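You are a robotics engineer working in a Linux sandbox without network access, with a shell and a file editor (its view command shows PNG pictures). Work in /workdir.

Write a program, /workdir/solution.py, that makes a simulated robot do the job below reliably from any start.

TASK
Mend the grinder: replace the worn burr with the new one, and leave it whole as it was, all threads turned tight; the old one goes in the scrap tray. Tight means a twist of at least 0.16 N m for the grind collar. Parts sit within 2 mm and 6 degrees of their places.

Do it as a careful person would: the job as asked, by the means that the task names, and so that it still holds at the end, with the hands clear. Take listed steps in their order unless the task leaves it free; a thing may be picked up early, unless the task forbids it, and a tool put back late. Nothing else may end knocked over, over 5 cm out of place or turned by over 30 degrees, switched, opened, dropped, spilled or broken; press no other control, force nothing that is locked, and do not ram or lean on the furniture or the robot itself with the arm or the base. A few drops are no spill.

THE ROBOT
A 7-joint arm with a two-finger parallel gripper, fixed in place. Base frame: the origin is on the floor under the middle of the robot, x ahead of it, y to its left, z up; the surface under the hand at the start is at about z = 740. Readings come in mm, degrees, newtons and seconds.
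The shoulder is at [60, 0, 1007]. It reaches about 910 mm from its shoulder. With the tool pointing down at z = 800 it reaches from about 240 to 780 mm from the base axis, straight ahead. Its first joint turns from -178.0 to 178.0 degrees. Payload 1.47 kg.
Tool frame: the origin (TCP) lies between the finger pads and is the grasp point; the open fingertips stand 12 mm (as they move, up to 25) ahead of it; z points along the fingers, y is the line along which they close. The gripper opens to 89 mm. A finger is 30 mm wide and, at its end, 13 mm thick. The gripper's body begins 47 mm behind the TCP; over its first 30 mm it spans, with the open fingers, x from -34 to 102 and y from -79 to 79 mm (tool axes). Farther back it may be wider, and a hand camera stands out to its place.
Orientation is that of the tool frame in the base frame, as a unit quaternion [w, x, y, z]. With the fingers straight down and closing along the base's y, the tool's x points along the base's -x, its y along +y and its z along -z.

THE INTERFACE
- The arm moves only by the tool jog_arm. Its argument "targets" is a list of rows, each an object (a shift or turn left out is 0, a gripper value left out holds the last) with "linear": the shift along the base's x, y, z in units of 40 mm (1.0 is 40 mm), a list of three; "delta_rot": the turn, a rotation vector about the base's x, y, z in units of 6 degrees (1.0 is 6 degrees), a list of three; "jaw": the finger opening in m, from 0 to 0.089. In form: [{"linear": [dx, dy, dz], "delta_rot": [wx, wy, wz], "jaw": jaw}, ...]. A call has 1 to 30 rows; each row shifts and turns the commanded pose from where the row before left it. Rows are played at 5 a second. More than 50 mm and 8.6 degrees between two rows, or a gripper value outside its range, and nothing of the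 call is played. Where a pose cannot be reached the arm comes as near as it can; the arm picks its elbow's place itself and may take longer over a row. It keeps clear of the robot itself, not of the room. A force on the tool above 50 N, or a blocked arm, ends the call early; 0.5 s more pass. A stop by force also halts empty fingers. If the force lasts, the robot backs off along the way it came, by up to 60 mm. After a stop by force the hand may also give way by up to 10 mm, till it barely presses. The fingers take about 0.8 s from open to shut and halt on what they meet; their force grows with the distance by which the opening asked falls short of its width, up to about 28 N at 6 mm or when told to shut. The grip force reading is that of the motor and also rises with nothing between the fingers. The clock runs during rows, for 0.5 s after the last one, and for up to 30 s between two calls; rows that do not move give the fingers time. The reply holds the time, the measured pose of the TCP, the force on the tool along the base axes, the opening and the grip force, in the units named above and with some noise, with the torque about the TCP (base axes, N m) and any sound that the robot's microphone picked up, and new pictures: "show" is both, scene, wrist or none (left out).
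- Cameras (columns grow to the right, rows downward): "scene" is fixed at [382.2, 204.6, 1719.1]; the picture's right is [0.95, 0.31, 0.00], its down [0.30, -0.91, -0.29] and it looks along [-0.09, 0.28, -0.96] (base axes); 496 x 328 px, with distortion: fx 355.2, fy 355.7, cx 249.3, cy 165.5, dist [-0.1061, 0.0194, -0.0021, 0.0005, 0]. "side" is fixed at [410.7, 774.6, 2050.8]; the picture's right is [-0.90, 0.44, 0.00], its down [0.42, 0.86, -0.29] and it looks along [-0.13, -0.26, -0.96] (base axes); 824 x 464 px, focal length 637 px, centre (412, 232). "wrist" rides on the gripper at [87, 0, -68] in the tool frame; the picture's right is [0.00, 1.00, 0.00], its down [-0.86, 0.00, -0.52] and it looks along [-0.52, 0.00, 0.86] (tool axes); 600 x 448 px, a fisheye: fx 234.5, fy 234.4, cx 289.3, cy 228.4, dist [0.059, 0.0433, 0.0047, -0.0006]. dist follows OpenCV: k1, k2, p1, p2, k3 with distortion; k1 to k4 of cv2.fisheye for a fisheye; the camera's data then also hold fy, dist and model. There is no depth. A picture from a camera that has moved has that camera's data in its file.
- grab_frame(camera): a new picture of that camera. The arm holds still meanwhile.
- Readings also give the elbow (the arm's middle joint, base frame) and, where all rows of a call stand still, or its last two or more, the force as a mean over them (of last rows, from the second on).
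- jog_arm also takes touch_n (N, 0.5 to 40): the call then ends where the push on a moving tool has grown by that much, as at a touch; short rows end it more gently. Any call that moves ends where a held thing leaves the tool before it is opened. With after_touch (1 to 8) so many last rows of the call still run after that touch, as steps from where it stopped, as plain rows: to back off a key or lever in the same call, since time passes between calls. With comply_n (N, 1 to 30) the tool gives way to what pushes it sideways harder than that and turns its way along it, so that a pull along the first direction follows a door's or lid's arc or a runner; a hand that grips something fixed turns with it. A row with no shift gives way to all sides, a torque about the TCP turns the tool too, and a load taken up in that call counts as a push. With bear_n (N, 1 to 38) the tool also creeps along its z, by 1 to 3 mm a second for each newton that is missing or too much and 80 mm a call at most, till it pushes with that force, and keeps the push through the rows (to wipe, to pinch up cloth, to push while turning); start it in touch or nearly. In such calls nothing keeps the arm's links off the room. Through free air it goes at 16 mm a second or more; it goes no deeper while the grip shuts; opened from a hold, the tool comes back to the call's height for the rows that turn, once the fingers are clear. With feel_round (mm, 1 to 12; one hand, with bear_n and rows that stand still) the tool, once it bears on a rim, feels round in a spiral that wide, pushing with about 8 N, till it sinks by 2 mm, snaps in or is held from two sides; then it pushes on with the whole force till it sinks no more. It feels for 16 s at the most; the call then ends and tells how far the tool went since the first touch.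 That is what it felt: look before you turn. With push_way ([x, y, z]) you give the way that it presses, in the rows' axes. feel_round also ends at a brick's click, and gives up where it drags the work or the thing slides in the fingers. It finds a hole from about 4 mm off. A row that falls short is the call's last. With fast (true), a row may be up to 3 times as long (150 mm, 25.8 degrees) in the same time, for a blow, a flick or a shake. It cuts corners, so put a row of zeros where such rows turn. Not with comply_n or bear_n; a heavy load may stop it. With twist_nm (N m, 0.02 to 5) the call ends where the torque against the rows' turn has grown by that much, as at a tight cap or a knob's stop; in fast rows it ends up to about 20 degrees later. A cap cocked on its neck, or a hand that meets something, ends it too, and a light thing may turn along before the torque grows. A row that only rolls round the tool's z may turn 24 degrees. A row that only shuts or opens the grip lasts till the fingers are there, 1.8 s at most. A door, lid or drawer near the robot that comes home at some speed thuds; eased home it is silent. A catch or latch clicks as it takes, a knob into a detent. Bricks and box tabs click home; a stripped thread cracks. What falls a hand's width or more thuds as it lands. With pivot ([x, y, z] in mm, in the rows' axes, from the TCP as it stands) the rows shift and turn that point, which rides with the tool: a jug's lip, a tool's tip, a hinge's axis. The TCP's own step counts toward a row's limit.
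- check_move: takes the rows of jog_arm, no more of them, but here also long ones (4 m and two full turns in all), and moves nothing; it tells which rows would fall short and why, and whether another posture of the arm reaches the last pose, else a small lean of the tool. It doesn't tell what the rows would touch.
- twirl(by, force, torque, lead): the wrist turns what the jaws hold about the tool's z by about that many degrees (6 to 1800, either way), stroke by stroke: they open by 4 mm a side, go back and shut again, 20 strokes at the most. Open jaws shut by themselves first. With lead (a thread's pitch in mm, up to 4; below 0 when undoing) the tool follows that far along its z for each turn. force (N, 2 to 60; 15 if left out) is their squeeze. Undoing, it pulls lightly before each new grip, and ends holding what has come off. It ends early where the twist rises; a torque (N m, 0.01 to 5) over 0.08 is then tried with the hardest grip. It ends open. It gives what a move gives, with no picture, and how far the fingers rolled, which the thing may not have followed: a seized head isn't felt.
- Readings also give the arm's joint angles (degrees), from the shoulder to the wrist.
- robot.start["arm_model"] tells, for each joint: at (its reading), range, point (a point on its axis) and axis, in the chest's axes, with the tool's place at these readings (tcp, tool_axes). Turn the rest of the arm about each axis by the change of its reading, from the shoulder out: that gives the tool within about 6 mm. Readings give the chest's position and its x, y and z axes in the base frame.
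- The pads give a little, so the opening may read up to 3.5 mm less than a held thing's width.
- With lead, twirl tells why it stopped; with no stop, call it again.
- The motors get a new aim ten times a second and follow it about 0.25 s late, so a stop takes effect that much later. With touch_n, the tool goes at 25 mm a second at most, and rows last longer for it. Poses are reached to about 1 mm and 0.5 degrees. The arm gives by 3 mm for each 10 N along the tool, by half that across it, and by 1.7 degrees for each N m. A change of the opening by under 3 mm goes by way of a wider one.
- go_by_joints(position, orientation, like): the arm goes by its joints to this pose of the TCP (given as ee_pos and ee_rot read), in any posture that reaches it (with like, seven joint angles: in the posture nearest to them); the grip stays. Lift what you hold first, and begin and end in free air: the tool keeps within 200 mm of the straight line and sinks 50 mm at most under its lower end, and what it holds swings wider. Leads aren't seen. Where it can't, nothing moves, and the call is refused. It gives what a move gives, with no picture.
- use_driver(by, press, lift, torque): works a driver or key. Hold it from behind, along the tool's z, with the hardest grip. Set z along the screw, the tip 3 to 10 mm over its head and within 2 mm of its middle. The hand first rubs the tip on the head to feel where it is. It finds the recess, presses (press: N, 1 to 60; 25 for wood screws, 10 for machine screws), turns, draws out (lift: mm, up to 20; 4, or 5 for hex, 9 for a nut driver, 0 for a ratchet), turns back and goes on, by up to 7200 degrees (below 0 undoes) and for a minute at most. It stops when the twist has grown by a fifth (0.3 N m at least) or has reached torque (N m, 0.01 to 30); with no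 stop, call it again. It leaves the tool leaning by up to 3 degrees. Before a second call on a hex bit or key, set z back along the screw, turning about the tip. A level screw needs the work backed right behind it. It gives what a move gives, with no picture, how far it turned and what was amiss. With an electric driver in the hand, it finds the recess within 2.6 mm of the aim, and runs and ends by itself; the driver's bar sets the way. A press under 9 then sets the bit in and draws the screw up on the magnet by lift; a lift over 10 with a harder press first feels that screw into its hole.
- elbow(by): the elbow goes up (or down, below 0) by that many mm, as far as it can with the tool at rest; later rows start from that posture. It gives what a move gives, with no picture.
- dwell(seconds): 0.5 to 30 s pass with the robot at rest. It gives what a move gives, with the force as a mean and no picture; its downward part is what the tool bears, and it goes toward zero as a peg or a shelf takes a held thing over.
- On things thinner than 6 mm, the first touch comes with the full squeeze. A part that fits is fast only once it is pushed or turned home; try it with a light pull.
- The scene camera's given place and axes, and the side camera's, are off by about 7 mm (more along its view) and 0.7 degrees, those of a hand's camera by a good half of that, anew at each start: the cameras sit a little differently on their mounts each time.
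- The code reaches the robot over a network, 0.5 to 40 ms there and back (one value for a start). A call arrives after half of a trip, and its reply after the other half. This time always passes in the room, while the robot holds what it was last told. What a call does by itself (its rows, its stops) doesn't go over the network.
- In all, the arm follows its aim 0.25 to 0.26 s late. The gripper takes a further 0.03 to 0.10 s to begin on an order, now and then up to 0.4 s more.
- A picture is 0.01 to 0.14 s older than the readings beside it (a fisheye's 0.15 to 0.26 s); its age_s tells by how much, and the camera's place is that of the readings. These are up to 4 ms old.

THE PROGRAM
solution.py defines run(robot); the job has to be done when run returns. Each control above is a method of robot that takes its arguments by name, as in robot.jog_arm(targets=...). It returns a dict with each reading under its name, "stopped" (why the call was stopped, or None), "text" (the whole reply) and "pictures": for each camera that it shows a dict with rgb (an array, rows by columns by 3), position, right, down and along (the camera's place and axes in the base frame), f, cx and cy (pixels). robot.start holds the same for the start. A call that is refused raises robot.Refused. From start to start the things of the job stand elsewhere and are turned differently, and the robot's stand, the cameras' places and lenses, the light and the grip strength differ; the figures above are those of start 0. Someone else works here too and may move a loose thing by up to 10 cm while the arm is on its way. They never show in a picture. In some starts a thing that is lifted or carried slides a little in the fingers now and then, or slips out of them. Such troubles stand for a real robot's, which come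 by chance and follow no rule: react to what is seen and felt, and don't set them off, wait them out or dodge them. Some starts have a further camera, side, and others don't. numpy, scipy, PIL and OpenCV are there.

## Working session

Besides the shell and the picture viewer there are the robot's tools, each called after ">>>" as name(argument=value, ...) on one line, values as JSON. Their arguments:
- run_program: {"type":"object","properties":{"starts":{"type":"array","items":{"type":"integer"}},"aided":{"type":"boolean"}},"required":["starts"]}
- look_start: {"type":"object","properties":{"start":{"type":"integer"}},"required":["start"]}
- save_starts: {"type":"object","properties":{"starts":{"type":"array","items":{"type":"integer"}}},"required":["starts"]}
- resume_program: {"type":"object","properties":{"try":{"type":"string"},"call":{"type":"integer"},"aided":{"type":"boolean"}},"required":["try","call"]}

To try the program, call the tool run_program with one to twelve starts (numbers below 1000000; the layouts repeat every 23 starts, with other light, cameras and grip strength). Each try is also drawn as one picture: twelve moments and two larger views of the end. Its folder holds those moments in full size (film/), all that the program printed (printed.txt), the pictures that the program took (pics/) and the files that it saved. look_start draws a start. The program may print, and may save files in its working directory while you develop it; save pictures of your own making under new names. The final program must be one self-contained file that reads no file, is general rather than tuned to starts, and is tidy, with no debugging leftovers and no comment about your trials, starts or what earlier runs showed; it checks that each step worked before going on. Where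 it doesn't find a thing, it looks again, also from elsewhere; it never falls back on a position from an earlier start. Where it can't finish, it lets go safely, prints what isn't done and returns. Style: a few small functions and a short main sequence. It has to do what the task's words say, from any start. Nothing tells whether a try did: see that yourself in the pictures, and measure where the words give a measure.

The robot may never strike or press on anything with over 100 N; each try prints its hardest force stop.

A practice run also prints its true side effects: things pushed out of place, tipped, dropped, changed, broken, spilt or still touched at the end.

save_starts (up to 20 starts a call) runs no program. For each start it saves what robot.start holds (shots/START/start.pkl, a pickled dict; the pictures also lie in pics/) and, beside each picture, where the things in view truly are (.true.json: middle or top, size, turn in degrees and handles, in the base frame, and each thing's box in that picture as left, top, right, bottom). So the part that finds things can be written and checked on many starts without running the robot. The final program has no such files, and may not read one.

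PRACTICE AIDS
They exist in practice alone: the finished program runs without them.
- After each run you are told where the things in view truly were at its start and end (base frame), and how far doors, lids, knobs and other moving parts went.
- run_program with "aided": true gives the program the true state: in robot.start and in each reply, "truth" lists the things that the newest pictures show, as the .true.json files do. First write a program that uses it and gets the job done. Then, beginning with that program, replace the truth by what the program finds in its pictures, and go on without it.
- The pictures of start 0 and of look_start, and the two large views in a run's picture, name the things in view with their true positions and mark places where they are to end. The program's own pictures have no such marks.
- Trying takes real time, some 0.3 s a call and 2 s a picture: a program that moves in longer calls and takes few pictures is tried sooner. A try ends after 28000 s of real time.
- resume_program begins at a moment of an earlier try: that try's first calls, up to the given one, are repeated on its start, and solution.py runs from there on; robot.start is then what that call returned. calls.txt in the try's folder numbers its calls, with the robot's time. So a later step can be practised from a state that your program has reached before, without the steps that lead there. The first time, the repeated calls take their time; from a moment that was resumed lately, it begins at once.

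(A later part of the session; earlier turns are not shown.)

```bash
cd /workdir; cat src/job.py
```

```text
# ---------------------------------------------------------------- finding things

def pulled_in(place, limit):
    """The level position of the place, brought within that distance of the shoulder."""
    return SHOULDER + (place[:2] - SHOULDER) * min(1, limit / apart(place, SHOULDER))


def opening_for(part):
    return 2 * part.radius + 20


def grip_pose(part, place, yaw, pitch):
    """The pose that has the pads on the part's axis, with the fingertips as low as when they point down."""
    pads = place + UP * (part.grip - 16 + 15 * abs(np.sin(np.radians(pitch))))
    return pose_for(pads, (0, 0, 16), yaw, pitch)


class Bench:
    """Knows where things are, and looks for them."""

    def __init__(self, robot):
        self.robot, self.hand = robot, Hand(robot)
        self.mount = np.zeros(6)
        self.axis = self.map = self.tray = None
        self.places = {}
        self.facing = defaultdict(float)  # each part's turn from the way it sits in the grinder
        self.slots = 0.0
        self.views = []  # those of the last search
        self.bumps = []  # where the fingertips were when they met something on the way to a part

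    def on_grinder(self, part):
        return part in self.places and self.places[part][2] > HOLDER_TOP - 8

    def taken_places(self, part):
        return [place for other, place in self.places.items() if other is not part] + [self.axis]

    def safe_height(self):
        """The TCP's height at which the fingers, and what they hold, pass over everything."""
        top = max([HOLDER_TOP] + [place[2] for place in self.places.values()])
        held = self.hand.held
        return top + (held.height + held.grip + 20 if held else 52)

    def travel(self, pose):
        """Goes over the pose, or to it if it is high enough."""
        hand, height = self.hand, self.safe_height()
        if hand.aim[2] < height - 3:
            hand.move(z=height, step=30)
        if apart(hand.aim, pose) > 2 or abs(hand.aim[3:] - pose[3:]).max() > 1 or pose[2] > hand.aim[2]:
            require(hand.move(pose, z=max(height, pose[2]), step=30), "the hand's way is blocked or out of reach")

    def can_go(self, pose, *further):
        return self.hand.can_reach(np.r_[pose[:2], max(pose[2], self.safe_height()), pose[3:]], pose, *further)

    def room(self, pose, opening, part=None, strangers=()):
        """The least distance between the hand at this pose and the things about it, other than the part."""
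        points = hand_outline(pose, opening)
        posts = [[*place, other.radius] for other, place in self.places.items() if other is not part]
        posts += [[*self.axis[:2] + (0, behind), TABLE + height, radius] for behind, height, radius in GRINDER_BODY]
        posts += [[*thing[:2], TABLE + 75, 20] for thing in strangers]
        posts += [[*point, 3] for point in (self.tray.rim if self.tray else [])]
        posts = np.array(posts + [[*point, 15] for point in self.bumps])[:, None]
        gaps = np.maximum(apart(points, posts) - posts[..., 3], points[:, 2] - posts[..., 2])
        return min(gaps.min(), np.min(self.map.read(self.map.from_tall, points) + 0.25 * (points[:, 2] - TABLE)))

    def roomiest(self, pose_at, opening, part, wanted_yaw, yaw_step=15):
        """Of the poses pose_at(yaw, pitch), a reachable one with room about it, near to the wanted yaw."""
        easy = easy_yaw(pose_at(wanted_yaw, 0))
        yaws = [yaw for yaw in wanted_yaw + np.arange(-360, 361, yaw_step) if abs(yaw - easy) < 150]
        poses = [pose_at(yaw, pitch) for yaw in yaws for pitch in (0, 8, -8, 16, -16, 24, 32, 40)]
        poses.sort(key=lambda pose: abs(pose[3] - wanted_yaw) / 40 + abs(pose[4]) / 2 - min(self.room(pose, opening, part), 22))
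        pose = next(filter(self.can_go, poses), None)
        require(pose is not None, f"the place for the {part.name} is out of reach")
        return pose

    def picture(self, poses=()):
        """A hand camera picture from the first of the poses that is free, or else from where the hand is."""
        for pose in poses:
            if (self.map is None or self.room(pose, 89) > 10) and self.can_go(pose):
                self.travel(pose)
                break
        self.hand.play([STILL] * 2)
        return {**self.robot.grab_frame(camera="wrist")["pictures"]["wrist"], "tcp": self.hand.pose[:3]}

    def look_down_on(self, place):
        """A view with the camera straight over the place, or as near to it as the arm reaches."""
        over = np.r_[pulled_in(place, 760), self.safe_height()]
        poses = (pose_for(over, (CAMERA_REACH, 0, 0), easy_yaw(over) + turn) for turn in (0, 45, -45, 90, -90))
        return View(self.picture(poses), self.mount)

    def pictures_round(self, place, height, turns, offset=0):
        poses = [pose_for(np.r_[place[:2], height], (offset, 0, 0), easy_yaw(place) + turn) for turn in turns]
        return [self.picture([np.r_[pulled_in(pose, 620 if height > 1000 else 690), pose[2:]]]) for pose in poses]

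    def find_grinder(self):
        """Finds the funnel in the first pictures, or else in new ones from other places."""
        home = np.r_[pulled_in(self.hand.pose, 500) - SHOULDER, 0]
        views = [View(picture) for picture in self.robot.start["pictures"].values()]
        for swing in (0, -30, 30, -60, 60):
            for guess in funnel_guesses(views):
                with suppress(Trouble):
                    return self.learn_grinder(guess)
            lookout = SHOULDER + Rotation.from_euler("z", swing, degrees=True).apply(home)[:2]
            views = [View(picture) for picture in self.pictures_round(lookout, TABLE + 340, (-70, 70))]
            views.append(View(self.robot.grab_frame(camera="scene")["pictures"]["scene"]))
        raise Trouble("the grinder is not to be seen")

    def learn_grinder(self, guess):
        """Learns from the funnel's rim, near the guess, where the grinder is and how the hand camera sits."""
        high = []
        for turn, reach in ((0, 45), (-110, 25), (110, 25)):
            high += self.pictures_round(guess, TABLE + 310, [turn])
            seen = find_bore(View(high[-1]), FUNNEL, guess, reach)
            require(seen is not None, "the funnel is not here")
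            guess = at_height(View(high[-1]).origin, seen, FUNNEL.seat)
        low = self.pictures_round(guess, FUNNEL.seat + 40, (110, 0, -110))
        over = self.pictures_round(guess, FUNNEL.seat + 50, (-60, 60), CAMERA_REACH)
        self.mount, self.axis = calibrate(high + low + over, guess)
        self.places = {part: np.r_[self.axis[:2], part.seat] for part in (FUNNEL, COLLAR, RETAINER, WORN_BURR)}
        self.survey(high)

    def survey(self, pictures=None):
        pictures = pictures or self.pictures_round(self.axis, TABLE + 310, (-110, 0, 110))
        views = [View(picture, self.mount) for picture in pictures]
        self.map = TableMap(views, self.axis)
        trays = [tray for tray in (find_tray(view, self.axis, 450) for view in views) if tray]
        self.tray = max(trays, key=lambda tray: tray.whole, default=self.tray)

    def lookouts(self, part):
        """Where to look for a part: where it was, at each thing that is not accounted for, and round the grinder."""
        near = self.places.get(part, self.axis)
        if part in self.places:
            yield near
            self.survey()
        done = self.taken_places(part)
        for thing in [*sorted(self.map.things, key=lambda thing: apart(thing, near)), *(self.axis + 75 * SPOKES[::30])]:
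            fresh = min(apart(thing, np.array(done))) > 38
            if fresh and apart(thing, near) < 380 and self.map.read(self.map.from_tall, thing) > 6:
                done.append(thing)
                yield thing
        yield self.axis
        self.survey()

    def sightings(self, part):
        """Places where views from straight above seem to show the part upright."""
        self.views = []
        for near in self.lookouts(part):
            view = self.look_down_on(near)
            self.views.append(view)
            searches = [(np.r_[self.axis[:2], part.seat + rise], 26) for rise in (0, 12) if apart(near, self.axis) < 38]
            for search in searches + [(np.r_[near[:2], TABLE + part.height], 130)]:
                place = find_face(view, part, *search)
                if place is not None and apart(place, view.origin) > 5:
                    view = self.look_down_on(place)
                    place = find_face(view, part, np.r_[place[:2], search[0][2]], 12)
                if place is not None and (search[0][2] > HOLDER_TOP or apart(place, self.axis) > 45):
                    if part is NEW_BURR:
                        self.facing[part] = bright_pair(view, place - 14 * UP, np.linspace(21, 22.6, 5))[0] - self.slots
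                    yield at_height(view.origin, place, search[0][2])

    def hover(self, part, pose):
        """Goes to just over the pose, with the fingers open for the part."""
        self.hand.open(opening_for(part))
        self.travel(pose)
        if self.hand.move(pose, z=pose[2] + 75, step=20):
            self.hand.move(pose, z=pose[2] + 45, touch_n=6)

    def find_upright(self, part, turn):
        """Hovers over the part, takes its exact place from a second view and gives the pose to grip it in, or None."""
        for place in self.sightings(part):
            self.places[part] = place
            if self.on_grinder(part):
                pose = grip_pose(part, place, easy_yaw(place) + turn, 0)
            else:
                wanted = nearest_turn(easy_yaw(self.axis) + self.facing[part], easy_yaw(place), part.symmetry)
                pose = self.roomiest(lambda yaw, pitch: grip_pose(part, place, yaw, pitch), opening_for(part), part, wanted)
            self.hover(part, pose)
            place = cross_sight(View(self.picture(), self.mount), part, place)
            if place is not None and place[2] >= TABLE + part.height:
                self.places[part] = place
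                return grip_pose(part, place, *pose[3:5])
        return None

    def find_tumbled(self, part):
        """How the part lies: the outline in the last search's views that holds best from above and from aside."""
        taken, matches = self.taken_places(part), []
        guesses = [match_outline(view, part, view.origin, 70, taken) for view in self.views]
        for guess in sorted(guesses, key=lambda guess: -guess.score):
            fresh = all(apart(guess.middle, match.middle) > 20 for match in matches)
            in_tray = self.tray and apart(guess.middle, self.tray.middle) < 70
            if fresh and len(matches) < 4 and (in_tray or self.map.read(self.map.on_table, guess.middle) > 0.25):
                match = match_outline(self.look_down_on(guess.middle), part, guess.middle, 15, taken)
                across = nearest_turn(match.bearing + 90, easy_yaw(match.middle), 180)
                aside = View(self.picture([np.r_[match.middle[:2], self.safe_height(), across, 0, 0]]), self.mount)
                check = match_outline(aside, part, match.middle, 4, taken)
                matches.append(match._replace(score=(match.score + check.score) / 2))
        match = max(matches, key=lambda match: match.score, default=None)
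        require(match and match.score > 0.47, f"the {part.name} is not to be found")
        self.places[part] = np.r_[match.middle[:2], TABLE + part.height]
        return match

    def look_at_tray(self):
        """Finds the tray afresh."""
        for attempt in range(6):
            if self.tray is None or attempt == 3:
                self.survey()
            if self.tray:
                view = self.look_down_on(self.tray.middle)
                self.tray = find_tray(view, self.tray.middle, 200)
                if self.tray and self.tray.whole and apart(pulled_in(self.tray.middle, 760), view.origin) < 30:
                    return self.tray
        raise Trouble("the scrap tray is not to be found")

    def find_slots(self):
        view = self.look_down_on(self.axis)
        self.slots, contrast = bright_pair(view, np.r_[self.axis[:2], HOLDER_TOP], np.linspace(19, 20.5, 5))
        require(contrast > 15, "the burr holder's slots do not show")

    def free_spots(self, part):
        """Places that were bare, the best first: near the grinder, but not crowded and not near the table's front edge."""
        points, room = self.map.points[::6, ::6], self.map.room[::6, ::6]
        for place in self.taken_places(part):
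            room = np.minimum(room, apart(points, place) - 30)
        if self.tray:
            room = np.minimum(room, apart(points, self.tray.middle) - 65)
        free = (room > 52) & (apart(points, self.axis) > 125) & (apart(points, SHOULDER) < 690)
        cost = apart(points, self.axis) + (apart(self.axis, SHOULDER) - apart(points, SHOULDER)).clip(0) + 5 * (68 - room).clip(0)
        return points[free][np.argsort(cost[free])]

    def working_yaw(self, spot, part, tipping):
        """A yaw at which the hand has room at the spot to set the part down, or to tip it; None if there is none."""
        turns, pitches = ((70, 55, 85), (0, *STEEPEST)) if tipping else ((0, 45, 90), [0])
        strangers = self.map.things[apart(self.map.things, self.places.get(part, spot)) > 38]
        for yaw in easy_yaw(spot) + np.outer(turns, (1, -1)).ravel():
            poses = [np.r_[spot[:2], TABLE + 27, yaw, pitch, 0] for pitch in pitches]
            if all(self.room(pose, opening_for(part), part, strangers) > 14 for pose in poses) and self.can_go(*poses):
                return yaw
        return None

    def free_place(self, part, tipping=False):
        """A place for the part on the bare table, and a yaw at which the hand has room there."""
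        occupied = []
        for spot in self.free_spots(part):
            if all(apart(spot, other) > 45 for other in occupied) and (yaw := self.working_yaw(spot, part, tipping)) is not None:
                if is_bare(self.look_down_on(spot), spot):
                    return spot + UP * part.height, yaw
                occupied.append(spot)
        raise Trouble(f"there is no free place for the {part.name}")


# ---------------------------------------------------------------- the job

class Mender(Bench):
    """Handles the parts."""

    carried = None  # the part that was last lifted, until it is let go
    offset = pitch = None  # its place in tool axes, and the hand's pitch at which it is upright
    twist = 0.0  # what the grind collar was tightened with

    def grasp(self, part, pose):
        hand = self.hand
        if not hand.move(pose, z=pose[2] + 2, step=5, touch_n=6):
            tips = [(0, side * (hand.reply["width"] / 2 + 6), 12) for side in (-1, 1)]
            self.bumps += list(hand.pose[:3] + attitude(hand.pose).apply(tips))
            raise Trouble(f"something is in the way of the {part.name}")
        hand.centre_on(pose)
        hand.close_on(part)
        self.offset = attitude(hand.pose).inv().apply(self.places[part] - hand.pose[:3]) * (1, 0, 1)
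        self.pitch = pose[4]

    def lift(self, part, pose):
        hand = self.hand
        self.grasp(part, pose)
        if part is COLLAR and self.on_grinder(part):
            self.unscrew()
        self.carried = part
        self.facing[part] -= hand.pose[3]
        del self.places[part]
        if not hand.move(z=hand.aim[2] + 26, step=5, loaded=True, touch_n=15):
            self.release(opening_for(part))
            raise Trouble(f"the {part.name} is stuck")

    def release(self, opening):
        hand, pose = self.hand, self.hand.pose
        self.places[self.carried] = pose[:3] + attitude(pose).apply(self.offset)
        self.facing[self.carried] += pose[3]
        self.carried = None
        hand.open(opening)
        hand.move(z=hand.aim[2] + 30, step=8)

    def lower(self, pose):
        """Brings the held part down at the pose until it stands."""
        hand = self.hand
        self.travel(pose)
        hand.move(pose, z=pose[2] + 35, step=30)
        if hand.move(pose, z=pose[2] + 12, step=5, touch_n=4):
            hand.move(pose, z=pose[2] - 8, step=3, touch_n=3)
        require(hand.pose[2] < pose[2] + 20, f"something is under the {self.carried.name}")

    def put_down(self, place, opening):
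        self.lower(self.roomiest(lambda yaw, pitch: pose_for(place, self.offset, yaw, self.pitch + pitch),
                                 opening, self.carried, self.hand.aim[3]))
        self.release(opening)

    def tip_over(self, part, middle, turn, height):
        """Tips the part between the fingers by that turn about their line; its middle then rests at that height."""
        hand, yaw = self.hand, self.hand.aim[3]
        rising = np.sign(turn) * attitude(np.r_[middle, yaw, 0, 0]).apply((1, 0, 0))
        pose = np.r_[(middle + rising * np.clip(25 - height, 0, 12))[:2], TABLE + 29, yaw, np.mean(STEEPEST) - turn / 2, 0]
        hand.open(hand.reply["width"] + 10)
        hand.move(pose, z=pose[2] + 8, turn=6)
        hand.move(pose, step=3, touch_n=4)
        hand.close_on(part)
        offset = attitude(hand.pose).inv().apply(middle - hand.pose[:3])
        goal = pose_for(np.r_[middle[:2], TABLE + height], offset, yaw, pose[4] + turn)
        hand.move(z=pose[2] + 26, step=8)
        hand.move(goal, z=goal[2] + 26, turn=6)
        hand.move(goal, z=goal[2] - 8, step=3, touch_n=3)

    def tumbled_grip(self, part, match):
        """Hovers over the tumbled part; gives a pose with the fingers across it, or at its ends for want of room."""
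        low, place = part._replace(grip=min(30 - part.height, 14)), self.places[part]
        yaws = [nearest_turn(match.bearing + turn, easy_yaw(place), 180) for turn in (0, 90)]
        poses = (self.roomiest(lambda yaw, pitch: grip_pose(low, place, yaw, pitch), opening_for(part), part,
                               wanted, 15 if match.tilt == 180 else 180) for wanted in yaws)
        pose = max(poses, key=lambda pose: min(self.room(pose, opening_for(part), part), 2))
        self.hover(part, pose)
        return pose

    def set_upright(self, part, match):
        """Brings a tumbled part to where the hand has room, and tips it back there."""
        place = self.places[part]
        yaw = self.working_yaw(place, part, tipping=True)
        if yaw is None:
            place, yaw = self.free_place(part, tipping=True)
        pose = self.tumbled_grip(part, match)
        self.lift(part, pose)
        self.lower(pose_for(place, self.offset, yaw, self.pitch))
        self.carried, self.places[part] = None, place
        if match.tilt == 180:
            self.tip_over(part, np.r_[place[:2], match.middle[2]], 90, part.radius)
            self.tip_over(part, np.r_[place[:2], TABLE + part.radius], 90, part.height / 2)
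        elif way := round(np.cos(np.radians(pose[3] + 180 - match.bearing))):
            self.tip_over(part, np.r_[place[:2], match.middle[2]], way * match.tilt, part.height / 2)
        self.let_go()

    def find(self, part, turn=0):
        """The pose to grip the part in, with the hand just over it. A good part that has tumbled is set upright first."""
        for _ in range(4):
            pose = self.find_upright(part, turn)
            if pose is not None:
                return pose
            match = self.find_tumbled(part)
            if part is WORN_BURR:
                return self.tumbled_grip(part, match)
            self.set_upright(part, match)
        raise Trouble(f"the {part.name} does not stand upright")

    def insert(self):
        """Lowers the held part into the grinder the way round that it sat, and lets go where it rests."""
        hand, part = self.hand, self.carried
        easy, thread = easy_yaw(self.axis), THREAD_TURN if part is COLLAR else 0
        yaw = np.clip(nearest_turn(thread - self.facing[part], easy, part.symmetry), easy - 155, easy + 155)
        pose = pose_for(np.r_[self.axis[:2], part.seat + THREAD_RISE * thread], self.offset, yaw, self.pitch)
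        above = pose + np.r_[UP, 0, 0, 0] * (part.entry + 4)
        self.travel(pose)
        for attempts_left in (2, 1, 0):
            if hand.move(above, step=5, touch_n=4):
                hand.centre_on(above)
                hand.move(pose, z=pose[2] - 4, step=2.5, touch_n=4)
            if hand.pose[2] < pose[2] + 2.2 or not attempts_left:
                hand.centre_on(np.r_[pose[:2], hand.pose[2] + 0.5, pose[3:]])
                return self.release(opening_for(part))
            hand.move(z=hand.aim[2] + 8, step=4)

    def regrip(self, yaw, z):
        """Takes a fresh hold of the collar at that yaw."""
        hand = self.hand
        if abs(hand.aim[3] - yaw) > 10:
            hand.open(2 * COLLAR.radius + 12)
            hand.move(yaw=yaw, turn=22)
            hand.centre_on(np.r_[self.axis[:2], z, yaw, 0, 0])
            hand.close_on(COLLAR)

    def turn_collar(self, by, turn, twist):
        """Turns the gripped collar, following its thread. Tells whether it went all the way."""
        hand, before = self.hand, self.hand.aim
        done = hand.move(z=before[2] + THREAD_RISE * by, yaw=before[3] + by, turn=turn, rest=2, loaded=True, twist_nm=twist)
        self.facing[COLLAR] += hand.aim[3] - before[3]
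        return done

    def unscrew(self):
        """Turns the collar until a light pull finds it free."""
        hand, height = self.hand, self.hand.aim[2]
        for stroke in range(1, 8):
            self.regrip(easy_yaw(self.axis) - 140, height)
            require(self.turn_collar(280, 12, 0.9), "the grind collar will not turn")
            height = hand.aim[2]
            if stroke * 280 > THREAD_TURN and hand.move(z=height + 10, step=2.5, loaded=True, touch_n=8):
                return
        raise Trouble("the grind collar does not come off")

    def tighten(self):
        """Turns the collar down in strokes until it resists, then in small nudges until it is tight."""
        hand, start = self.hand, easy_yaw(self.axis) + 140
        self.grasp(COLLAR, self.check_seat(COLLAR, 8, 140))
        for _ in range(16):
            if hand.aim[3] < start - 200:
                self.regrip(start, hand.aim[2])
            if not self.turn_collar(-135, 6, 0.15) or hand.reply["torque"][2] > 0.13:
                break
        for _ in range(14):
            if hand.reply["torque"][2] > TIGHT:
                break
            self.turn_collar(-2.5, 6, 0.3)
        self.twist = hand.reply["torque"][2]
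        hand.open(opening_for(COLLAR))
        require(self.twist > TIGHT, "the grind collar does not get tight")

    def check_seat(self, part, tolerance, turn=0):
        """Makes sure by sight that the part sits in the grinder; gives the pose to grip it in."""
        pose = self.find(part, turn)
        error = self.places[part] - np.r_[self.axis[:2], part.seat]
        require(np.linalg.norm(error) < tolerance, f"the {part.name} does not sit right")
        return pose

    def let_go(self):
        """Frees the hand, raises it and turns the fingers down."""
        hand = self.hand
        if self.carried and hand.held:
            with suppress(Trouble):
                self.put_down(self.free_place(self.carried)[0], opening_for(self.carried))
        if self.carried:
            self.release(opening_for(self.carried))
        else:
            hand.open(min(89, hand.reply["width"] + 12))
        hand.move(z=max(hand.aim[2], self.safe_height()), step=10, touch_n=15)
        hand.move(np.r_[hand.aim[:4], 0, 0])

    # Each of these steps looks at how things stand, so it can be tried again after a trouble.

    def take_off(self, part):
        place, _ = self.free_place(part)
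        pose = self.find(part, -140 if part is COLLAR else 0)
        if self.on_grinder(part):
            self.lift(part, pose)
            self.put_down(place, opening_for(part))
            self.find(part)
        require(not self.on_grinder(part), f"the {part.name} is still on the grinder")

    def scrap_worn_burr(self):
        in_tray = self.look_at_tray().filled
        pose = self.find(WORN_BURR)
        if not in_tray or self.room(pose, opening_for(WORN_BURR), WORN_BURR) > 0:
            self.lift(WORN_BURR, pose)
            self.put_down(np.r_[self.look_at_tray().middle[:2], TRAY_FLOOR + WORN_BURR.height], 50)
        require(self.look_at_tray().filled, "the worn burr is not in the tray")

    def put_on(self, part):
        self.lift(part, self.find(part, -140 if part is COLLAR else 0))
        self.insert()
        if part is COLLAR:
            self.tighten()
        self.check_seat(part, 1.6)

    def insist(self, step, *arguments):
        for attempts_left in range(5, -1, -1):
            try:
                return step(*arguments)
            except (Trouble, self.robot.Refused) as trouble:
                self.let_go()
                if not attempts_left:
                    raise
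                print(f"Trying again, as {trouble}.")


def run(robot):
    mender = Mender(robot)
    steps = [("find the grinder", mender.find_grinder),
             ("find the new burr", mender.find, NEW_BURR),
             *[(f"take off the {part.name}", mender.take_off, part) for part in (FUNNEL, COLLAR, RETAINER)],
             ("scrap the worn burr", mender.scrap_worn_burr),
             ("find the slots for the burr", mender.find_slots),
             *[(f"put on the {part.name}", mender.put_on, part) for part in (NEW_BURR, RETAINER, COLLAR, FUNNEL)]]
    for number, (_, *step) in enumerate(steps):
        try:
            mender.insist(*step)
        except (Trouble, robot.Refused) as trouble:
            print(f"Stopped, as {trouble}. Not done: {', '.join(name for name, *_ in steps[number:])}.")
            return
    mender.hand.move(z=TABLE + 260)
    print(f"The grinder is mended, with its grind collar tightened to {mender.twist:.2f} N m.")
```

```bash
cd /workdir; cat src/vision.py; cat src/ins.py src/dbg.py
```

```text
# ---------------------------------------------------------------- seeing

def tones(colours):
    """Redness, yellowness and lightness, as logarithms."""
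    red, green, blue = np.moveaxis(np.log(colours + 5), -1, 0)
    return np.array([red - green, green - blue, (red + green + blue) / 3])


def is_yellow(colours):
    red, yellow, light = tones(colours)
    return (yellow - red > 0.3) & (yellow > 0.35) & (light > 4.1)


def is_brown(colours):
    red, yellow, light = tones(colours)
    return (red > 0.14) & (yellow > 0.05) & (light < 4.1)


def has_colour(colours, part):
    redness = tones(colours)[0]
    return (redness > part.redness[0]) & (redness < part.redness[1])


class View:
    """A white-balanced picture and its camera. mount corrects the hand camera: a shift and a turn in its axes."""

    def __init__(self, picture, mount=np.zeros(6)):
        self.picture = picture
        image = picture["rgb"].astype(np.float32)
        red, yellow, light = tones(image)
        grey = (abs(red) < 0.2) & (abs(yellow) < 0.2) & (light > 3.8) & (light < 5.4)
        self.image = image * (120 / np.median(image[grey], axis=0) if grey.any() else 1)
        self.origin, self.axes = camera_of(picture, mount)

    def colours(self, points):
        """The colours at a 2-D array of points, NaN where the picture does not show them."""
        lens, k = self.picture, self.picture.get("dist", [0] * 5)
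        x, y, z = np.moveaxis((points - self.origin) @ self.axes.T, -1, 0)
        across = np.hypot(x, y) + 1e-9
        angle = np.arctan2(across, z)
        if lens.get("model") == "fisheye":
            scale, shown = angle * np.polyval([*k[3::-1], 1], angle ** 2) / across, angle < 1.1
        else:
            z = np.maximum(z, 1)
            scale, shown = np.polyval([k[4], k[1], k[0], 1], (across / z) ** 2) / z, angle < 0.9
        columns = np.where(shown, lens["cx"] + lens["f"] * scale * x, -9)
        rows = np.where(shown, lens["cy"] + lens.get("fy", lens["f"]) * scale * y, -9)
        return cv2.remap(self.image, np.float32(columns), np.float32(rows), cv2.INTER_LINEAR, borderValue=(np.nan,) * 3)


def camera_of(picture, mount):
    axes = np.array([picture[name] for name in ("right", "down", "along")])
    origin = picture["tcp"] + (CAMERA_SEAT + mount[:3]) @ axes if "tcp" in picture else np.array(picture["position"])
    return origin, Rotation.from_rotvec(mount[3:], degrees=True).as_matrix() @ axes


def at_height(origin, points, z):
    """Where the sight lines through the points pass the height z."""
    return origin + (points - origin) * (z - origin[2]) / (points[..., 2:] - origin[2])


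def grid(xy, z, half, cell):
    x, y = np.meshgrid(*[np.arange(-half, half + cell / 2, cell)] * 2)
    return np.stack([x + xy[0], y + xy[1], np.full(x.shape, z)], -1)


def peaks(score, points, floor, spacing=9):
    """The points at which the score peaks above the floor, best first."""
    score = score + 1e-9 * np.arange(score.size).reshape(score.shape)
    chosen = (score == ndimage.maximum_filter(score, spacing)) & (score > floor)
    return points[chosen][np.argsort(-score[chosen])]


def face_level(view, part, points):
    """A level that is higher on the part's top face than in its bore."""
    return np.sqrt(view.colours(points)) @ ((1, -0.4, 0) if part is RETAINER else (1, 0, 0))


def bore_guesses(view, part, near, reach):
    """Places at the height of near, and within reach of it, that are ringed like the part's bore."""
    points = grid(near, near[2], round(reach) + 32, 1.0)
    slope = np.nan_to_num(np.gradient(cv2.GaussianBlur(face_level(view, part, points), (5, 5), 1)))
    slope /= np.hypot(*slope) + 0.08
    outward = np.mgrid[-30:31, -30:31]
    distance = np.hypot(*outward) + 1e-9
    band = np.exp(-0.5 * (distance - part.bore) ** 2)
    score = sum(cv2.filter2D(s, -1, band * o / distance / band.sum()) for s, o in zip(slope, outward))
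    return peaks(score * (apart(points, near) <= reach), points, 0.12)[:4]


def bore_edge(view, part, place, reach):
    """Points of the bore's edge, looked for within reach of where it would be."""
    points = place + SPOKES[:, None] * (part.bore + np.arange(-reach - 1, reach + 1.05, 0.1))[:, None]
    slope = np.nan_to_num(ndimage.gaussian_filter1d(face_level(view, part, points), 4, order=1))[:, 10:-10]
    steepest = slope.argmax(1)
    clear = (steepest > 0) & (steepest < slope.shape[1] - 1) & (slope.max(1) > 0.012)
    return points[np.arange(len(points)), steepest + 10][clear]


def fit_bore(view, part, guess):
    """The place that fits the bore's edge best, height included, and the share of the edge that agrees."""
    place = guess
    for reach in (1.5, 1.2, 1.0):
        edge = bore_edge(view, part, place, reach)
        if len(edge) < 40:
            return place, 0
        fit = optimize.least_squares(lambda p: apart(at_height(view.origin, edge, p[2]), p) - part.bore,
                                     place, loss="cauchy", f_scale=0.3)
        place = fit.x
    right_size = abs(place[2] - guess[2]) < 6 + 0.07 * (view.origin[2] - guess[2])
    return place, right_size * np.sum(abs(fit.fun) < 0.6) / len(SPOKES)


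def find_bore(view, part, near, reach):
    """The part's place as one slanting view shows it, or None."""
    fits = [fit_bore(view, part, guess) for guess in bore_guesses(view, part, near, reach)]
    return next((place for place, share in fits if share > 0.45), None)


def find_face(view, part, near, reach):
    """The place of a top face with the part's bore, outline and colour, seen from above, or None."""
    for guess in bore_guesses(view, part, near, reach):
        place, share = fit_bore(view, part, guess)
        radii = np.arange(part.bore - 8, part.radius + 1.8, 0.2)
        colours = view.colours(place + SPOKES[:, None] * radii[:, None])
        step = np.linalg.norm(ndimage.gaussian_filter1d(np.sqrt(colours), 2, axis=1, order=1), axis=-1)
        outlined = np.mean(step[:, radii > part.radius - 1.3].max(1) > 0.08)
        band = radii < part.bore - 1.5 if part is FUNNEL else (radii > part.bore + 1) & (radii < part.radius - 1)
        if share > 0.6 and outlined > 0.5 and has_colour(colours[:, band], part).mean() > 0.85:
            return place
    return None


def cross_sight(view, part, place):
    """The place seen from above, with the height that this slanting view gives it, or None if the part is not there."""
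    places = place + UP * np.arange(-10, 16, 0.25)[:, None]
    near_side = SPOKES[SPOKES @ (view.origin - place) > -0.2 * apart(view.origin, place)]
    outside, inside = (face_level(view, part, places[:, None] + near_side * (part.bore + step)) for step in (0.6, -0.6))
    contrast = np.sqrt(np.nan_to_num(outside - inside).clip(0)).mean(1)
    seen = places[contrast.argmax()]
    seen[2] = next((z for z in (TABLE + part.height, part.seat) if abs(z - seen[2]) < 2.6), seen[2])
    return seen if contrast.max() > 0.97 else None


def rims(part, tilt, bearing):
    """Points on the part's rims, from its middle, when its top is tilted toward that bearing."""
    profile = (part.foot, -0.5), (part.radius - 1, -0.08), (part.radius, 0.5)
    circles = [SPOKES[::4] * radius + UP * part.height * z for radius, z in profile]
    return Rotation.from_euler("ZY", (bearing, tilt), degrees=True).apply(np.vstack(circles))


def edge_field(image):
    """Edges as complex numbers at twice their direction, so that it does not matter which side is the brighter."""
    down, across = np.gradient(ndimage.gaussian_filter(np.atleast_3d(image), (1, 1, 0)), axis=(0, 1))
    return np.nan_to_num((across + 1j * down) ** 2).sum(-1)


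def match_outline(view, part, near, reach, taken):
    """The way of lying on the table, within reach of near and off the taken places, that matches the view best."""
    points = grid(near, TABLE + 20, reach + 45, 1.0)
    allowed = np.all([apart(points, near) < reach] + [apart(points, place) > 40 for place in taken], axis=0)
    colours = view.colours(points)
    edges, coloured = edge_field(np.sqrt(colours)), np.float64(has_colour(colours, part) & ~is_yellow(colours))
    edges /= abs(edges) + 0.12 ** 2
    matches = []
    for tilt in part.tilts:
        for bearing in range(0, 360, 10) if tilt < 180 else [0]:
            body = rims(part, tilt, bearing)
            middle = np.r_[near[:2], TABLE - body[:, 2].min()]
            outline = at_height(view.origin, middle + body, TABLE + 20) - at_height(view.origin, middle, TABLE + 20)
            shape = cv2.fillConvexPoly(np.zeros((91, 91)), cv2.convexHull(np.int32((outline[:, :2] + 45) * 16)), 1, shift=4)
            border, band = edge_field(shape), shape - ndimage.binary_erosion(shape, iterations=6)
            score = cv2.filter2D(edges.real, -1, border.real) + cv2.filter2D(edges.imag, -1, border.imag)
            score *= np.minimum(1, cv2.filter2D(coloured, -1, band) / band.sum() / 0.45) * allowed / abs(border).sum()
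            best = np.unravel_index(score.argmax(), score.shape)
            matches.append(Match(score[best], at_height(view.origin, points[best], middle[2]), tilt, bearing))
    return max(matches, key=lambda match: match.score)


def bright_pair(view, centre, radii):
    """The bearing of two opposite bright patches (lugs or slots) on a circle, and how clearly they show."""
    ring = np.nan_to_num(view.colours(centre + SPOKES[:, None] * radii[:, None])).mean((1, 2))
    folded = ndimage.gaussian_filter1d(ring.reshape(2, -1).mean(0), 1.5, mode="wrap")
    rise = folded.max() - np.median(folded)
    weight = np.maximum(0, folded - folded.max() + rise / 2)
    return np.angle(weight @ np.exp(2j * np.radians(BEARINGS[:len(folded)])), deg=True) / 2, rise


def calibrate(pictures, place):
    """The hand camera's mount and the funnel's place that agree with its rim in all of these pictures."""
    def misfit(guess):
        errors = [guess[:3] / 8, guess[3:6] / 0.8]
        for picture, rays in sights:
            origin, axes = camera_of(picture, guess[:6])
            errors.append(apart(at_height(origin, origin + rays @ axes, FUNNEL.seat), guess[6:8]) - guess[8])
        return np.concatenate(errors)

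    guess = np.r_[np.zeros(6), place[:2], FUNNEL.bore]
    for reach in (22, 12, 3, 3):
        sights = []
        for picture in pictures:
            view = View(picture, guess[:6])
            seen = find_bore(view, FUNNEL, np.r_[guess[6:8], FUNNEL.seat], reach)
            if seen is not None:
                sights.append((picture, (bore_edge(view, FUNNEL, seen, 1.0) - view.origin) @ view.axes.T))
        require(len(sights) > len(pictures) / 2, "the funnel's rim does not show")
        fit = optimize.least_squares(misfit, guess, loss="soft_l1", f_scale=0.2)
        guess = fit.x
    require(np.median(abs(fit.fun)) < 0.5 and abs(guess[8] - FUNNEL.bore) < 1, "the views of the funnel disagree")
    return guess[:6], np.r_[guess[6:8], FUNNEL.seat]


def funnel_guesses(views):
    """Places within the arm's reach where the views show a dark brown disc at the funnel's height."""
    points, score = grid(SHOULDER, FUNNEL.seat, 760, 4), 0
    for view in views:
        brown = np.float32(is_brown(view.colours(points)))
        score += np.maximum(0, ndimage.gaussian_filter(brown, 3) - 1.3 * ndimage.gaussian_filter(brown, 9))
    distance = apart(points, SHOULDER)
    return peaks(score * (distance > 300) * (distance < 720), points, 0.3, 25)[:4]


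def find_tray(view, near, reach):
    """The largest yellow patch: its middle and rim, whether it has the tray's size, and whether something lies in it."""
    points = grid(near, TRAY_RIM, reach, 2.0)
    colours = view.colours(points)
    outlines, _ = cv2.findContours(np.uint8(is_yellow(colours)), cv2.RETR_EXTERNAL, cv2.CHAIN_APPROX_NONE)
    outline = max(outlines, key=cv2.contourArea, default=None)
    if outline is None or cv2.contourArea(outline) < 800:
        return None
    box = cv2.minAreaRect(outline)
    green = colours[cv2.fillConvexPoly(np.zeros(points.shape[:2]), np.int32(cv2.boxPoints(box)), 1) > 0, 1]
    corners = points[0, 0] + 2 * np.c_[cv2.boxPoints(box), np.zeros(4)]
    return Tray(corners.mean(0), np.vstack(np.linspace(corners, np.roll(corners, 1, 0), 12)),
                np.allclose(2 * np.sort(box[1]), TRAY_SIZE, atol=9), np.sum(green < 0.3 * np.nanmedian(green)) > 37)


def table_tones(view, points, sample):
    """Which points look like the bare table at the sample points, and which are pale."""
    colours = cv2.GaussianBlur(view.colours(points), (3, 3), 0)
    red, yellow, light = (tone - np.nanmedian(tone[sample]) for tone in tones(colours))
    plain = (abs(red) < 0.07) & (abs(yellow) < 0.07) & (abs(light) < 0.45) & (np.hypot(*np.gradient(light)) < 0.05)
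    return plain, (light > 0.25) & (yellow < 0.3)


def is_bare(view, spot):
    points = grid(spot, TABLE, 51, 3.0)
    disc = apart(points, spot) < 49
    return table_tones(view, points, disc)[0][disc].mean() > 0.98


class TableMap:
    """What views from above show of the table round the grinder.

    room: how far the table is bare round each point; on_table: the share of its surroundings that is bare;
    from_tall: how far it is from anything large and pale, like the leaflet; things: the middles of what stands about.
    """

    def __init__(self, views, axis):
        self.points = points = grid(axis, TABLE, 450, 3.0)
        around, beyond = abs(apart(points, axis) - 120) < 50, apart(points, axis) > 135
        bare = pale = False
        for view in views:
            plain, light = table_tones(view, points, around)
            bare |= large_patches(ndimage.binary_opening(plain, iterations=2), around)
            pale |= light
        tall = ndimage.binary_opening(large_patches(~bare & pale & beyond, beyond), iterations=4)
        self.room = 3 * depth_in(bare)
        self.from_tall = 3 * (depth_in(~tall) - depth_in(tall))
        self.on_table = ndimage.uniform_filter(np.float32(bare), 31)
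        self.things = peaks(3 * ndimage.gaussian_filter(depth_in(~bare), 1) * (self.on_table > 0.3), points, 7, 13)

    def read(self, layer, points):
        cells = (np.atleast_2d(points)[:, 1::-1] - self.points[0, 0, 1::-1]) / 3
        return ndimage.map_coordinates(layer, cells.T, order=1, mode="nearest")


def large_patches(mask, zone):
    """The patches of the mask that cover over 400 cells of the zone."""
    patches, count = ndimage.label(mask)
    return mask & (np.bincount(patches[zone], minlength=count + 1) > 400)[patches]


def depth_in(mask):
    return ndimage.distance_transform_edt(np.pad(mask, 1))[1:-1, 1:-1]


def instrument():
    import functools
    np.set_printoptions(suppress=True, precision=1, linewidth=200)
    def fmt(r): return f'{r.score:.2f} {r.middle} {r.tilt} {r.bearing}' if isinstance(r, Match) else r
    def true(part):
        t = TRUTH.get(part.name)
        return None if t is None else (np.array([*t['centre'][:2], t['foot_top_z'][1]]), t['yaw'], t['tilt'], t['call'])
    def wrap(name):
        fn = getattr(Mender, name)
        def call(self, *a, **k):
            label = name + ' ' + ' '.join(x.name for x in a if isinstance(x, Part))
            log('>>', label, self.carried.name if self.carried else '')
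            try:
                r = fn(self, *a, **k)
            except Trouble as t:
                if not getattr(t, 'said', 0): log('!! TROUBLE in', label, ':', t); t.said = 1
                raise
            if name == 'find':
                t = true(a[0]); p = self.places[a[0]]
                log('== found', a[0].name, p, 'err', None if t is None else (p - t[0], 'yaw', t[1], 'tilt', t[2], 'call', t[3]), 'facing', round(self.facing[a[0]], 1), 'pose', r[3:5])
            if name == 'find_tumbled': t = TRUTH.get(a[0].name, {}); log('== tumbled', a[0].name, fmt(r), 'true', t.get('centre'), t.get('tilt'))
            if name == 'free_place': log('== free', r)
            if name == 'learn_grinder':
                t = true(FUNNEL); log('== axis', self.axis, None if t is None else self.axis - t[0], self.mount); log('== mount', np.r_[self.mount, self.axis].round(3).tolist())
            if name == 'look_at_tray': log('== tray', r.middle, r.filled)
            if name == 'find_slots': log('== slots', self.slots)
            return r
        setattr(Mender, name, call)
    for n in 'learn_grinder survey find look_at_tray find_slots lift free_place find_tumbled set_upright tip_over put_down insert unscrew tighten let_go take_off scrap_worn_burr put_on release'.split(): wrap(n)
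    def wrapf(name):
        fn = globals()[name]
        def call(*a):
            r = fn(*a); log('   ..', name, *[x.name if isinstance(x, Part) else x for x in a[1:4]], '->', fmt(r)); return r
        globals()[name] = call
    for n in 'find_face cross_sight is_bare match_outline'.split(): wrapf(n)
    move0 = Hand.move
    def move(self, goal=None, **k):
        r = move0(self, goal, **k)
        if k.get('step') == 2.5 and k.get('touch_n') == 4 and self.pose[2] > goal[2] + 2.2: log('== blocked', self.held.name.split()[1], round(self.pose[2] - goal[2], 1))
        return r
    Hand.move = move
    open0 = Hand.open
    def open_(self, o):
        if self.held is COLLAR and self.reply['torque'][2] > 0.12: log('== twist', self.reply['torque'][2])
        return open0(self, o)
    Hand.open = open_


# ---------------------------------------------------------------- practice wrapper
import json as _json, time as _time, traceback as _tb
_LOG = None
TRUTH = {}
def log(*a):
    print(*a, file=_LOG); _LOG.flush()
class Spy:
    def __init__(s, robot):
        s._r, s.start, s.Refused, s.n = robot, robot.start, robot.Refused, 0
        s._truth(robot.start)
    def _truth(s, r):
        if r.get('pictures') and r.get('truth'):
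            for t in r['truth']:
                if 'centre' in t: TRUTH[t['name']] = dict(t, call=s.n)
            with open('truth.jsonl', 'a') as f:
                f.write(_json.dumps(dict(call=s.n, pos=r.get('ee_pos'), rot=r.get('ee_rot'), width=r.get('width'), truth=r['truth'])) + '\n')
    def __getattr__(s, name):
        fn = getattr(s._r, name)
        def call(**kw):
            s.n += 1
            r = fn(**kw); s._truth(r)
            opts = {k: v for k, v in kw.items() if k != 'targets'}
            head = f"#{s.n} {name} n={len(kw.get('targets', []))} {opts if opts else ''}"
            if name == 'jog_arm':
                w, x, y, z = r['ee_rot']
                a = (Rotation.from_quat([x, y, z, w]) * POINTING_DOWN.inv()).as_euler('ZYX', degrees=True)
                head += f" t={r['clock']:.1f} p={r['ee_pos']} a={a.round(1).tolist()} j7={r['joint angles'][6]} F={r.get('mean force', r['ft_force'])} T={r['torque']} w={r['width']} {(r['stopped'] or '')[:60]}"
            log(head)
            known = ('clock', 'ee_pos', 'ee_rot', 'ft_force', 'torque', 'width', 'grip_force', 'joint angles', 'elbow', 'chest', 'joints allow', 'mean force', 'stopped', 'stops so far', 'hardest press of base, trunk or arm so far: 0 ', 'taken', 'every row')
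            for l in r.get('text', '').split('\n'):
                if l and not l.startswith(known): log('      |', l[:300])
            return r
        return call
_run = run
def run(robot):
    global _LOG
    _LOG = open('log.txt', 'w'); t0 = _time.process_time()
    try:
        if 'instrument' in globals(): instrument()
        _run(Spy(robot))
    except Exception:
        log(_tb.format_exc()); print('CRASH', _tb.format_exc()[-400:])
    log('cpu', round(_time.process_time() - t0, 1))
```

```bash
cd /workdir; ls runs | tail -15; d=$(ls -d runs/034*start27*); ls $d; grep -n "^>>\|^==\|^!!" $d/log.txt | sed -n 1,200p | cut -c1-220 | tail -90
```

```text
033_start109
033_start90
033_start96
034_start23
034_start25
034_start27
034_start28
034_start30
034_start31
034_start34
034_start35
034_start38
034_start39
034_start41
034_start45
calls.txt
film
film.png
log.txt
pics
printed.txt
solution.py
truth.jsonl
498:>> survey  
588:>> survey  
601:>> find_tumbled grind collar 
658:== tumbled grind collar 0.95 [162.2 715.5 759.5] 180 0 true [163.0, 716.0, 759.0] 180
659:>> set_upright grind collar 
660:>> free_place grind collar 
667:== free (array([  8., 548., 779.]), np.float64(-139.5817250422644))
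686:>> lift grind collar 
701:>> tip_over grind collar 
709:>> tip_over grind collar 
717:>> let_go  
734:== found grind collar [  7.2 548.9 779. ] err (array([ 0.2, -0.1,  0. ]), 'yaw', 154.0, 'tilt', 0, 'call', 556) facing 1299.9 pose [-226.8    0. ]
735:!! TROUBLE in tighten  : the grind collar does not sit right
736:>> let_go  
740:>> put_on grind collar 
741:>> find grind collar 
760:== found grind collar [  7.2 549.  779. ] err (array([0.2, 0. , 0. ]), 'yaw', 154.0, 'tilt', 0, 'call', 574) facing 1299.9 pose [-226.8    0. ]
761:>> lift grind collar 
770:>> insert  grind collar
781:>> release  grind collar
784:>> tighten  
785:>> find grind collar 
810:== found grind collar [172.2 520.7 872.8] err (array([  1.2,  -6.3, -13.2]), 'yaw', -66.0, 'tilt', 20, 'call', 613) facing 1435.1 pose [37.8  0. ]
811:!! TROUBLE in tighten  : the grind collar does not sit right
812:>> let_go  
816:>> put_on grind collar 
817:>> find grind collar 
831:== found grind collar [172.2 521.  869.2] err (array([  1.2,  -6. , -16.8]), 'yaw', -66.0, 'tilt', 20, 'call', 626) facing 1435.1 pose [-242.2    0. ]
832:>> lift grind collar 
838:>> unscrew  
845:!! TROUBLE in unscrew  : the grind collar slipped out of the fingers
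846:>> let_go  
850:>> put_on grind collar 
851:>> find grind collar 
871:>> survey  
979:>> survey  
993:>> find_tumbled grind collar 
1052:== tumbled grind collar 0.81 [412.2 612.2 768.3] 90 90 true [412.0, 612.0, 769.0] 90
1053:>> set_upright grind collar 
1054:>> free_place grind collar 
1061:== free (array([  8., 548., 779.]), np.float64(-139.5817250422644))
1068:>> lift grind collar 
1078:>> tip_over grind collar 
1086:>> let_go  
1095:>> survey  
1182:>> survey  
1195:>> find_tumbled grind collar 
1251:== tumbled grind collar 0.94 [ 10.2 548.6 759.5] 180 0 true [10.0, 549.0, 759.0] 180
1252:>> set_upright grind collar 
1260:>> lift grind collar 
1270:>> tip_over grind collar 
1278:>> tip_over grind collar 
1286:>> let_go  
1303:== found grind collar [  9.  548.8 779. ] err (array([ 0. , -0.2,  0. ]), 'yaw', 150.0, 'tilt', 0, 'call', 975) facing 1805.1 pose [-96.6   0. ]
1304:>> lift grind collar 
1314:>> insert  grind collar
1317:!! TROUBLE in insert  : the grind collar slipped out of the fingers
1318:>> let_go  grind collar
1319:>> release  grind collar
1324:>> put_on grind collar 
1325:>> find grind collar 
1344:>> survey  
1505:>> survey  
1518:>> find_tumbled grind collar 
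1578:== tumbled grind collar 0.94 [-101.5  623.7  759.5] 180 0 true [-101.0, 624.0, 759.0] 180
1579:>> set_upright grind collar 
1580:>> free_place grind collar 
1587:== free (array([  8., 548., 779.]), np.float64(-139.5817250422644))
1594:>> lift grind collar 
1606:>> tip_over grind collar 
1614:>> tip_over grind collar 
1623:>> let_go  
1645:== found grind collar [ 11.1 549.8 779. ] err (array([ 0.1, -0.2,  0. ]), 'yaw', 38.0, 'tilt', 0, 'call', 1230) facing 1796.0 pose [-105.7    0. ]
1646:>> lift grind collar 
1651:>> insert  grind collar
1663:>> release  grind collar
1666:>> tighten  
1667:>> find grind collar 
1681:== found grind collar [170.  530.3 861.5] err (array([ 0. ,  0.3, -0.5]), 'yaw', 37.0, 'tilt', 0, 'call', 1258) facing 1794.8 pose [38.3  0. ]
1723:== twist 0.27
1725:>> find grind collar 
1739:== found grind collar [169.9 530.1 857. ] err (array([-0.1,  0.1,  0. ]), 'yaw', 40.0, 'tilt', 0, 'call', 1311) facing 717.7 pose [-101.7    0. ]
1740:>> put_on bean funnel 
1741:>> find bean funnel 
1761:== found bean funnel [317.6 531.6 792. ] err (array([-0.4, -0.4,  0. ]), 'yaw', -62.0, 'tilt', 0, 'call', 1327) facing -60.1 pose [-206.9    0. ]
1762:>> lift bean funnel 
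1769:>> insert  bean funnel
1783:>> release  bean funnel
1786:>> find bean funnel 
1800:== found bean funnel [170.2 529.6 899. ] err (array([ 0.2, -0.4,  0. ]), 'yaw', -1.0, 'tilt', 0, 'call', 1359) facing 0.0 pose [-101.8    0. ]
```

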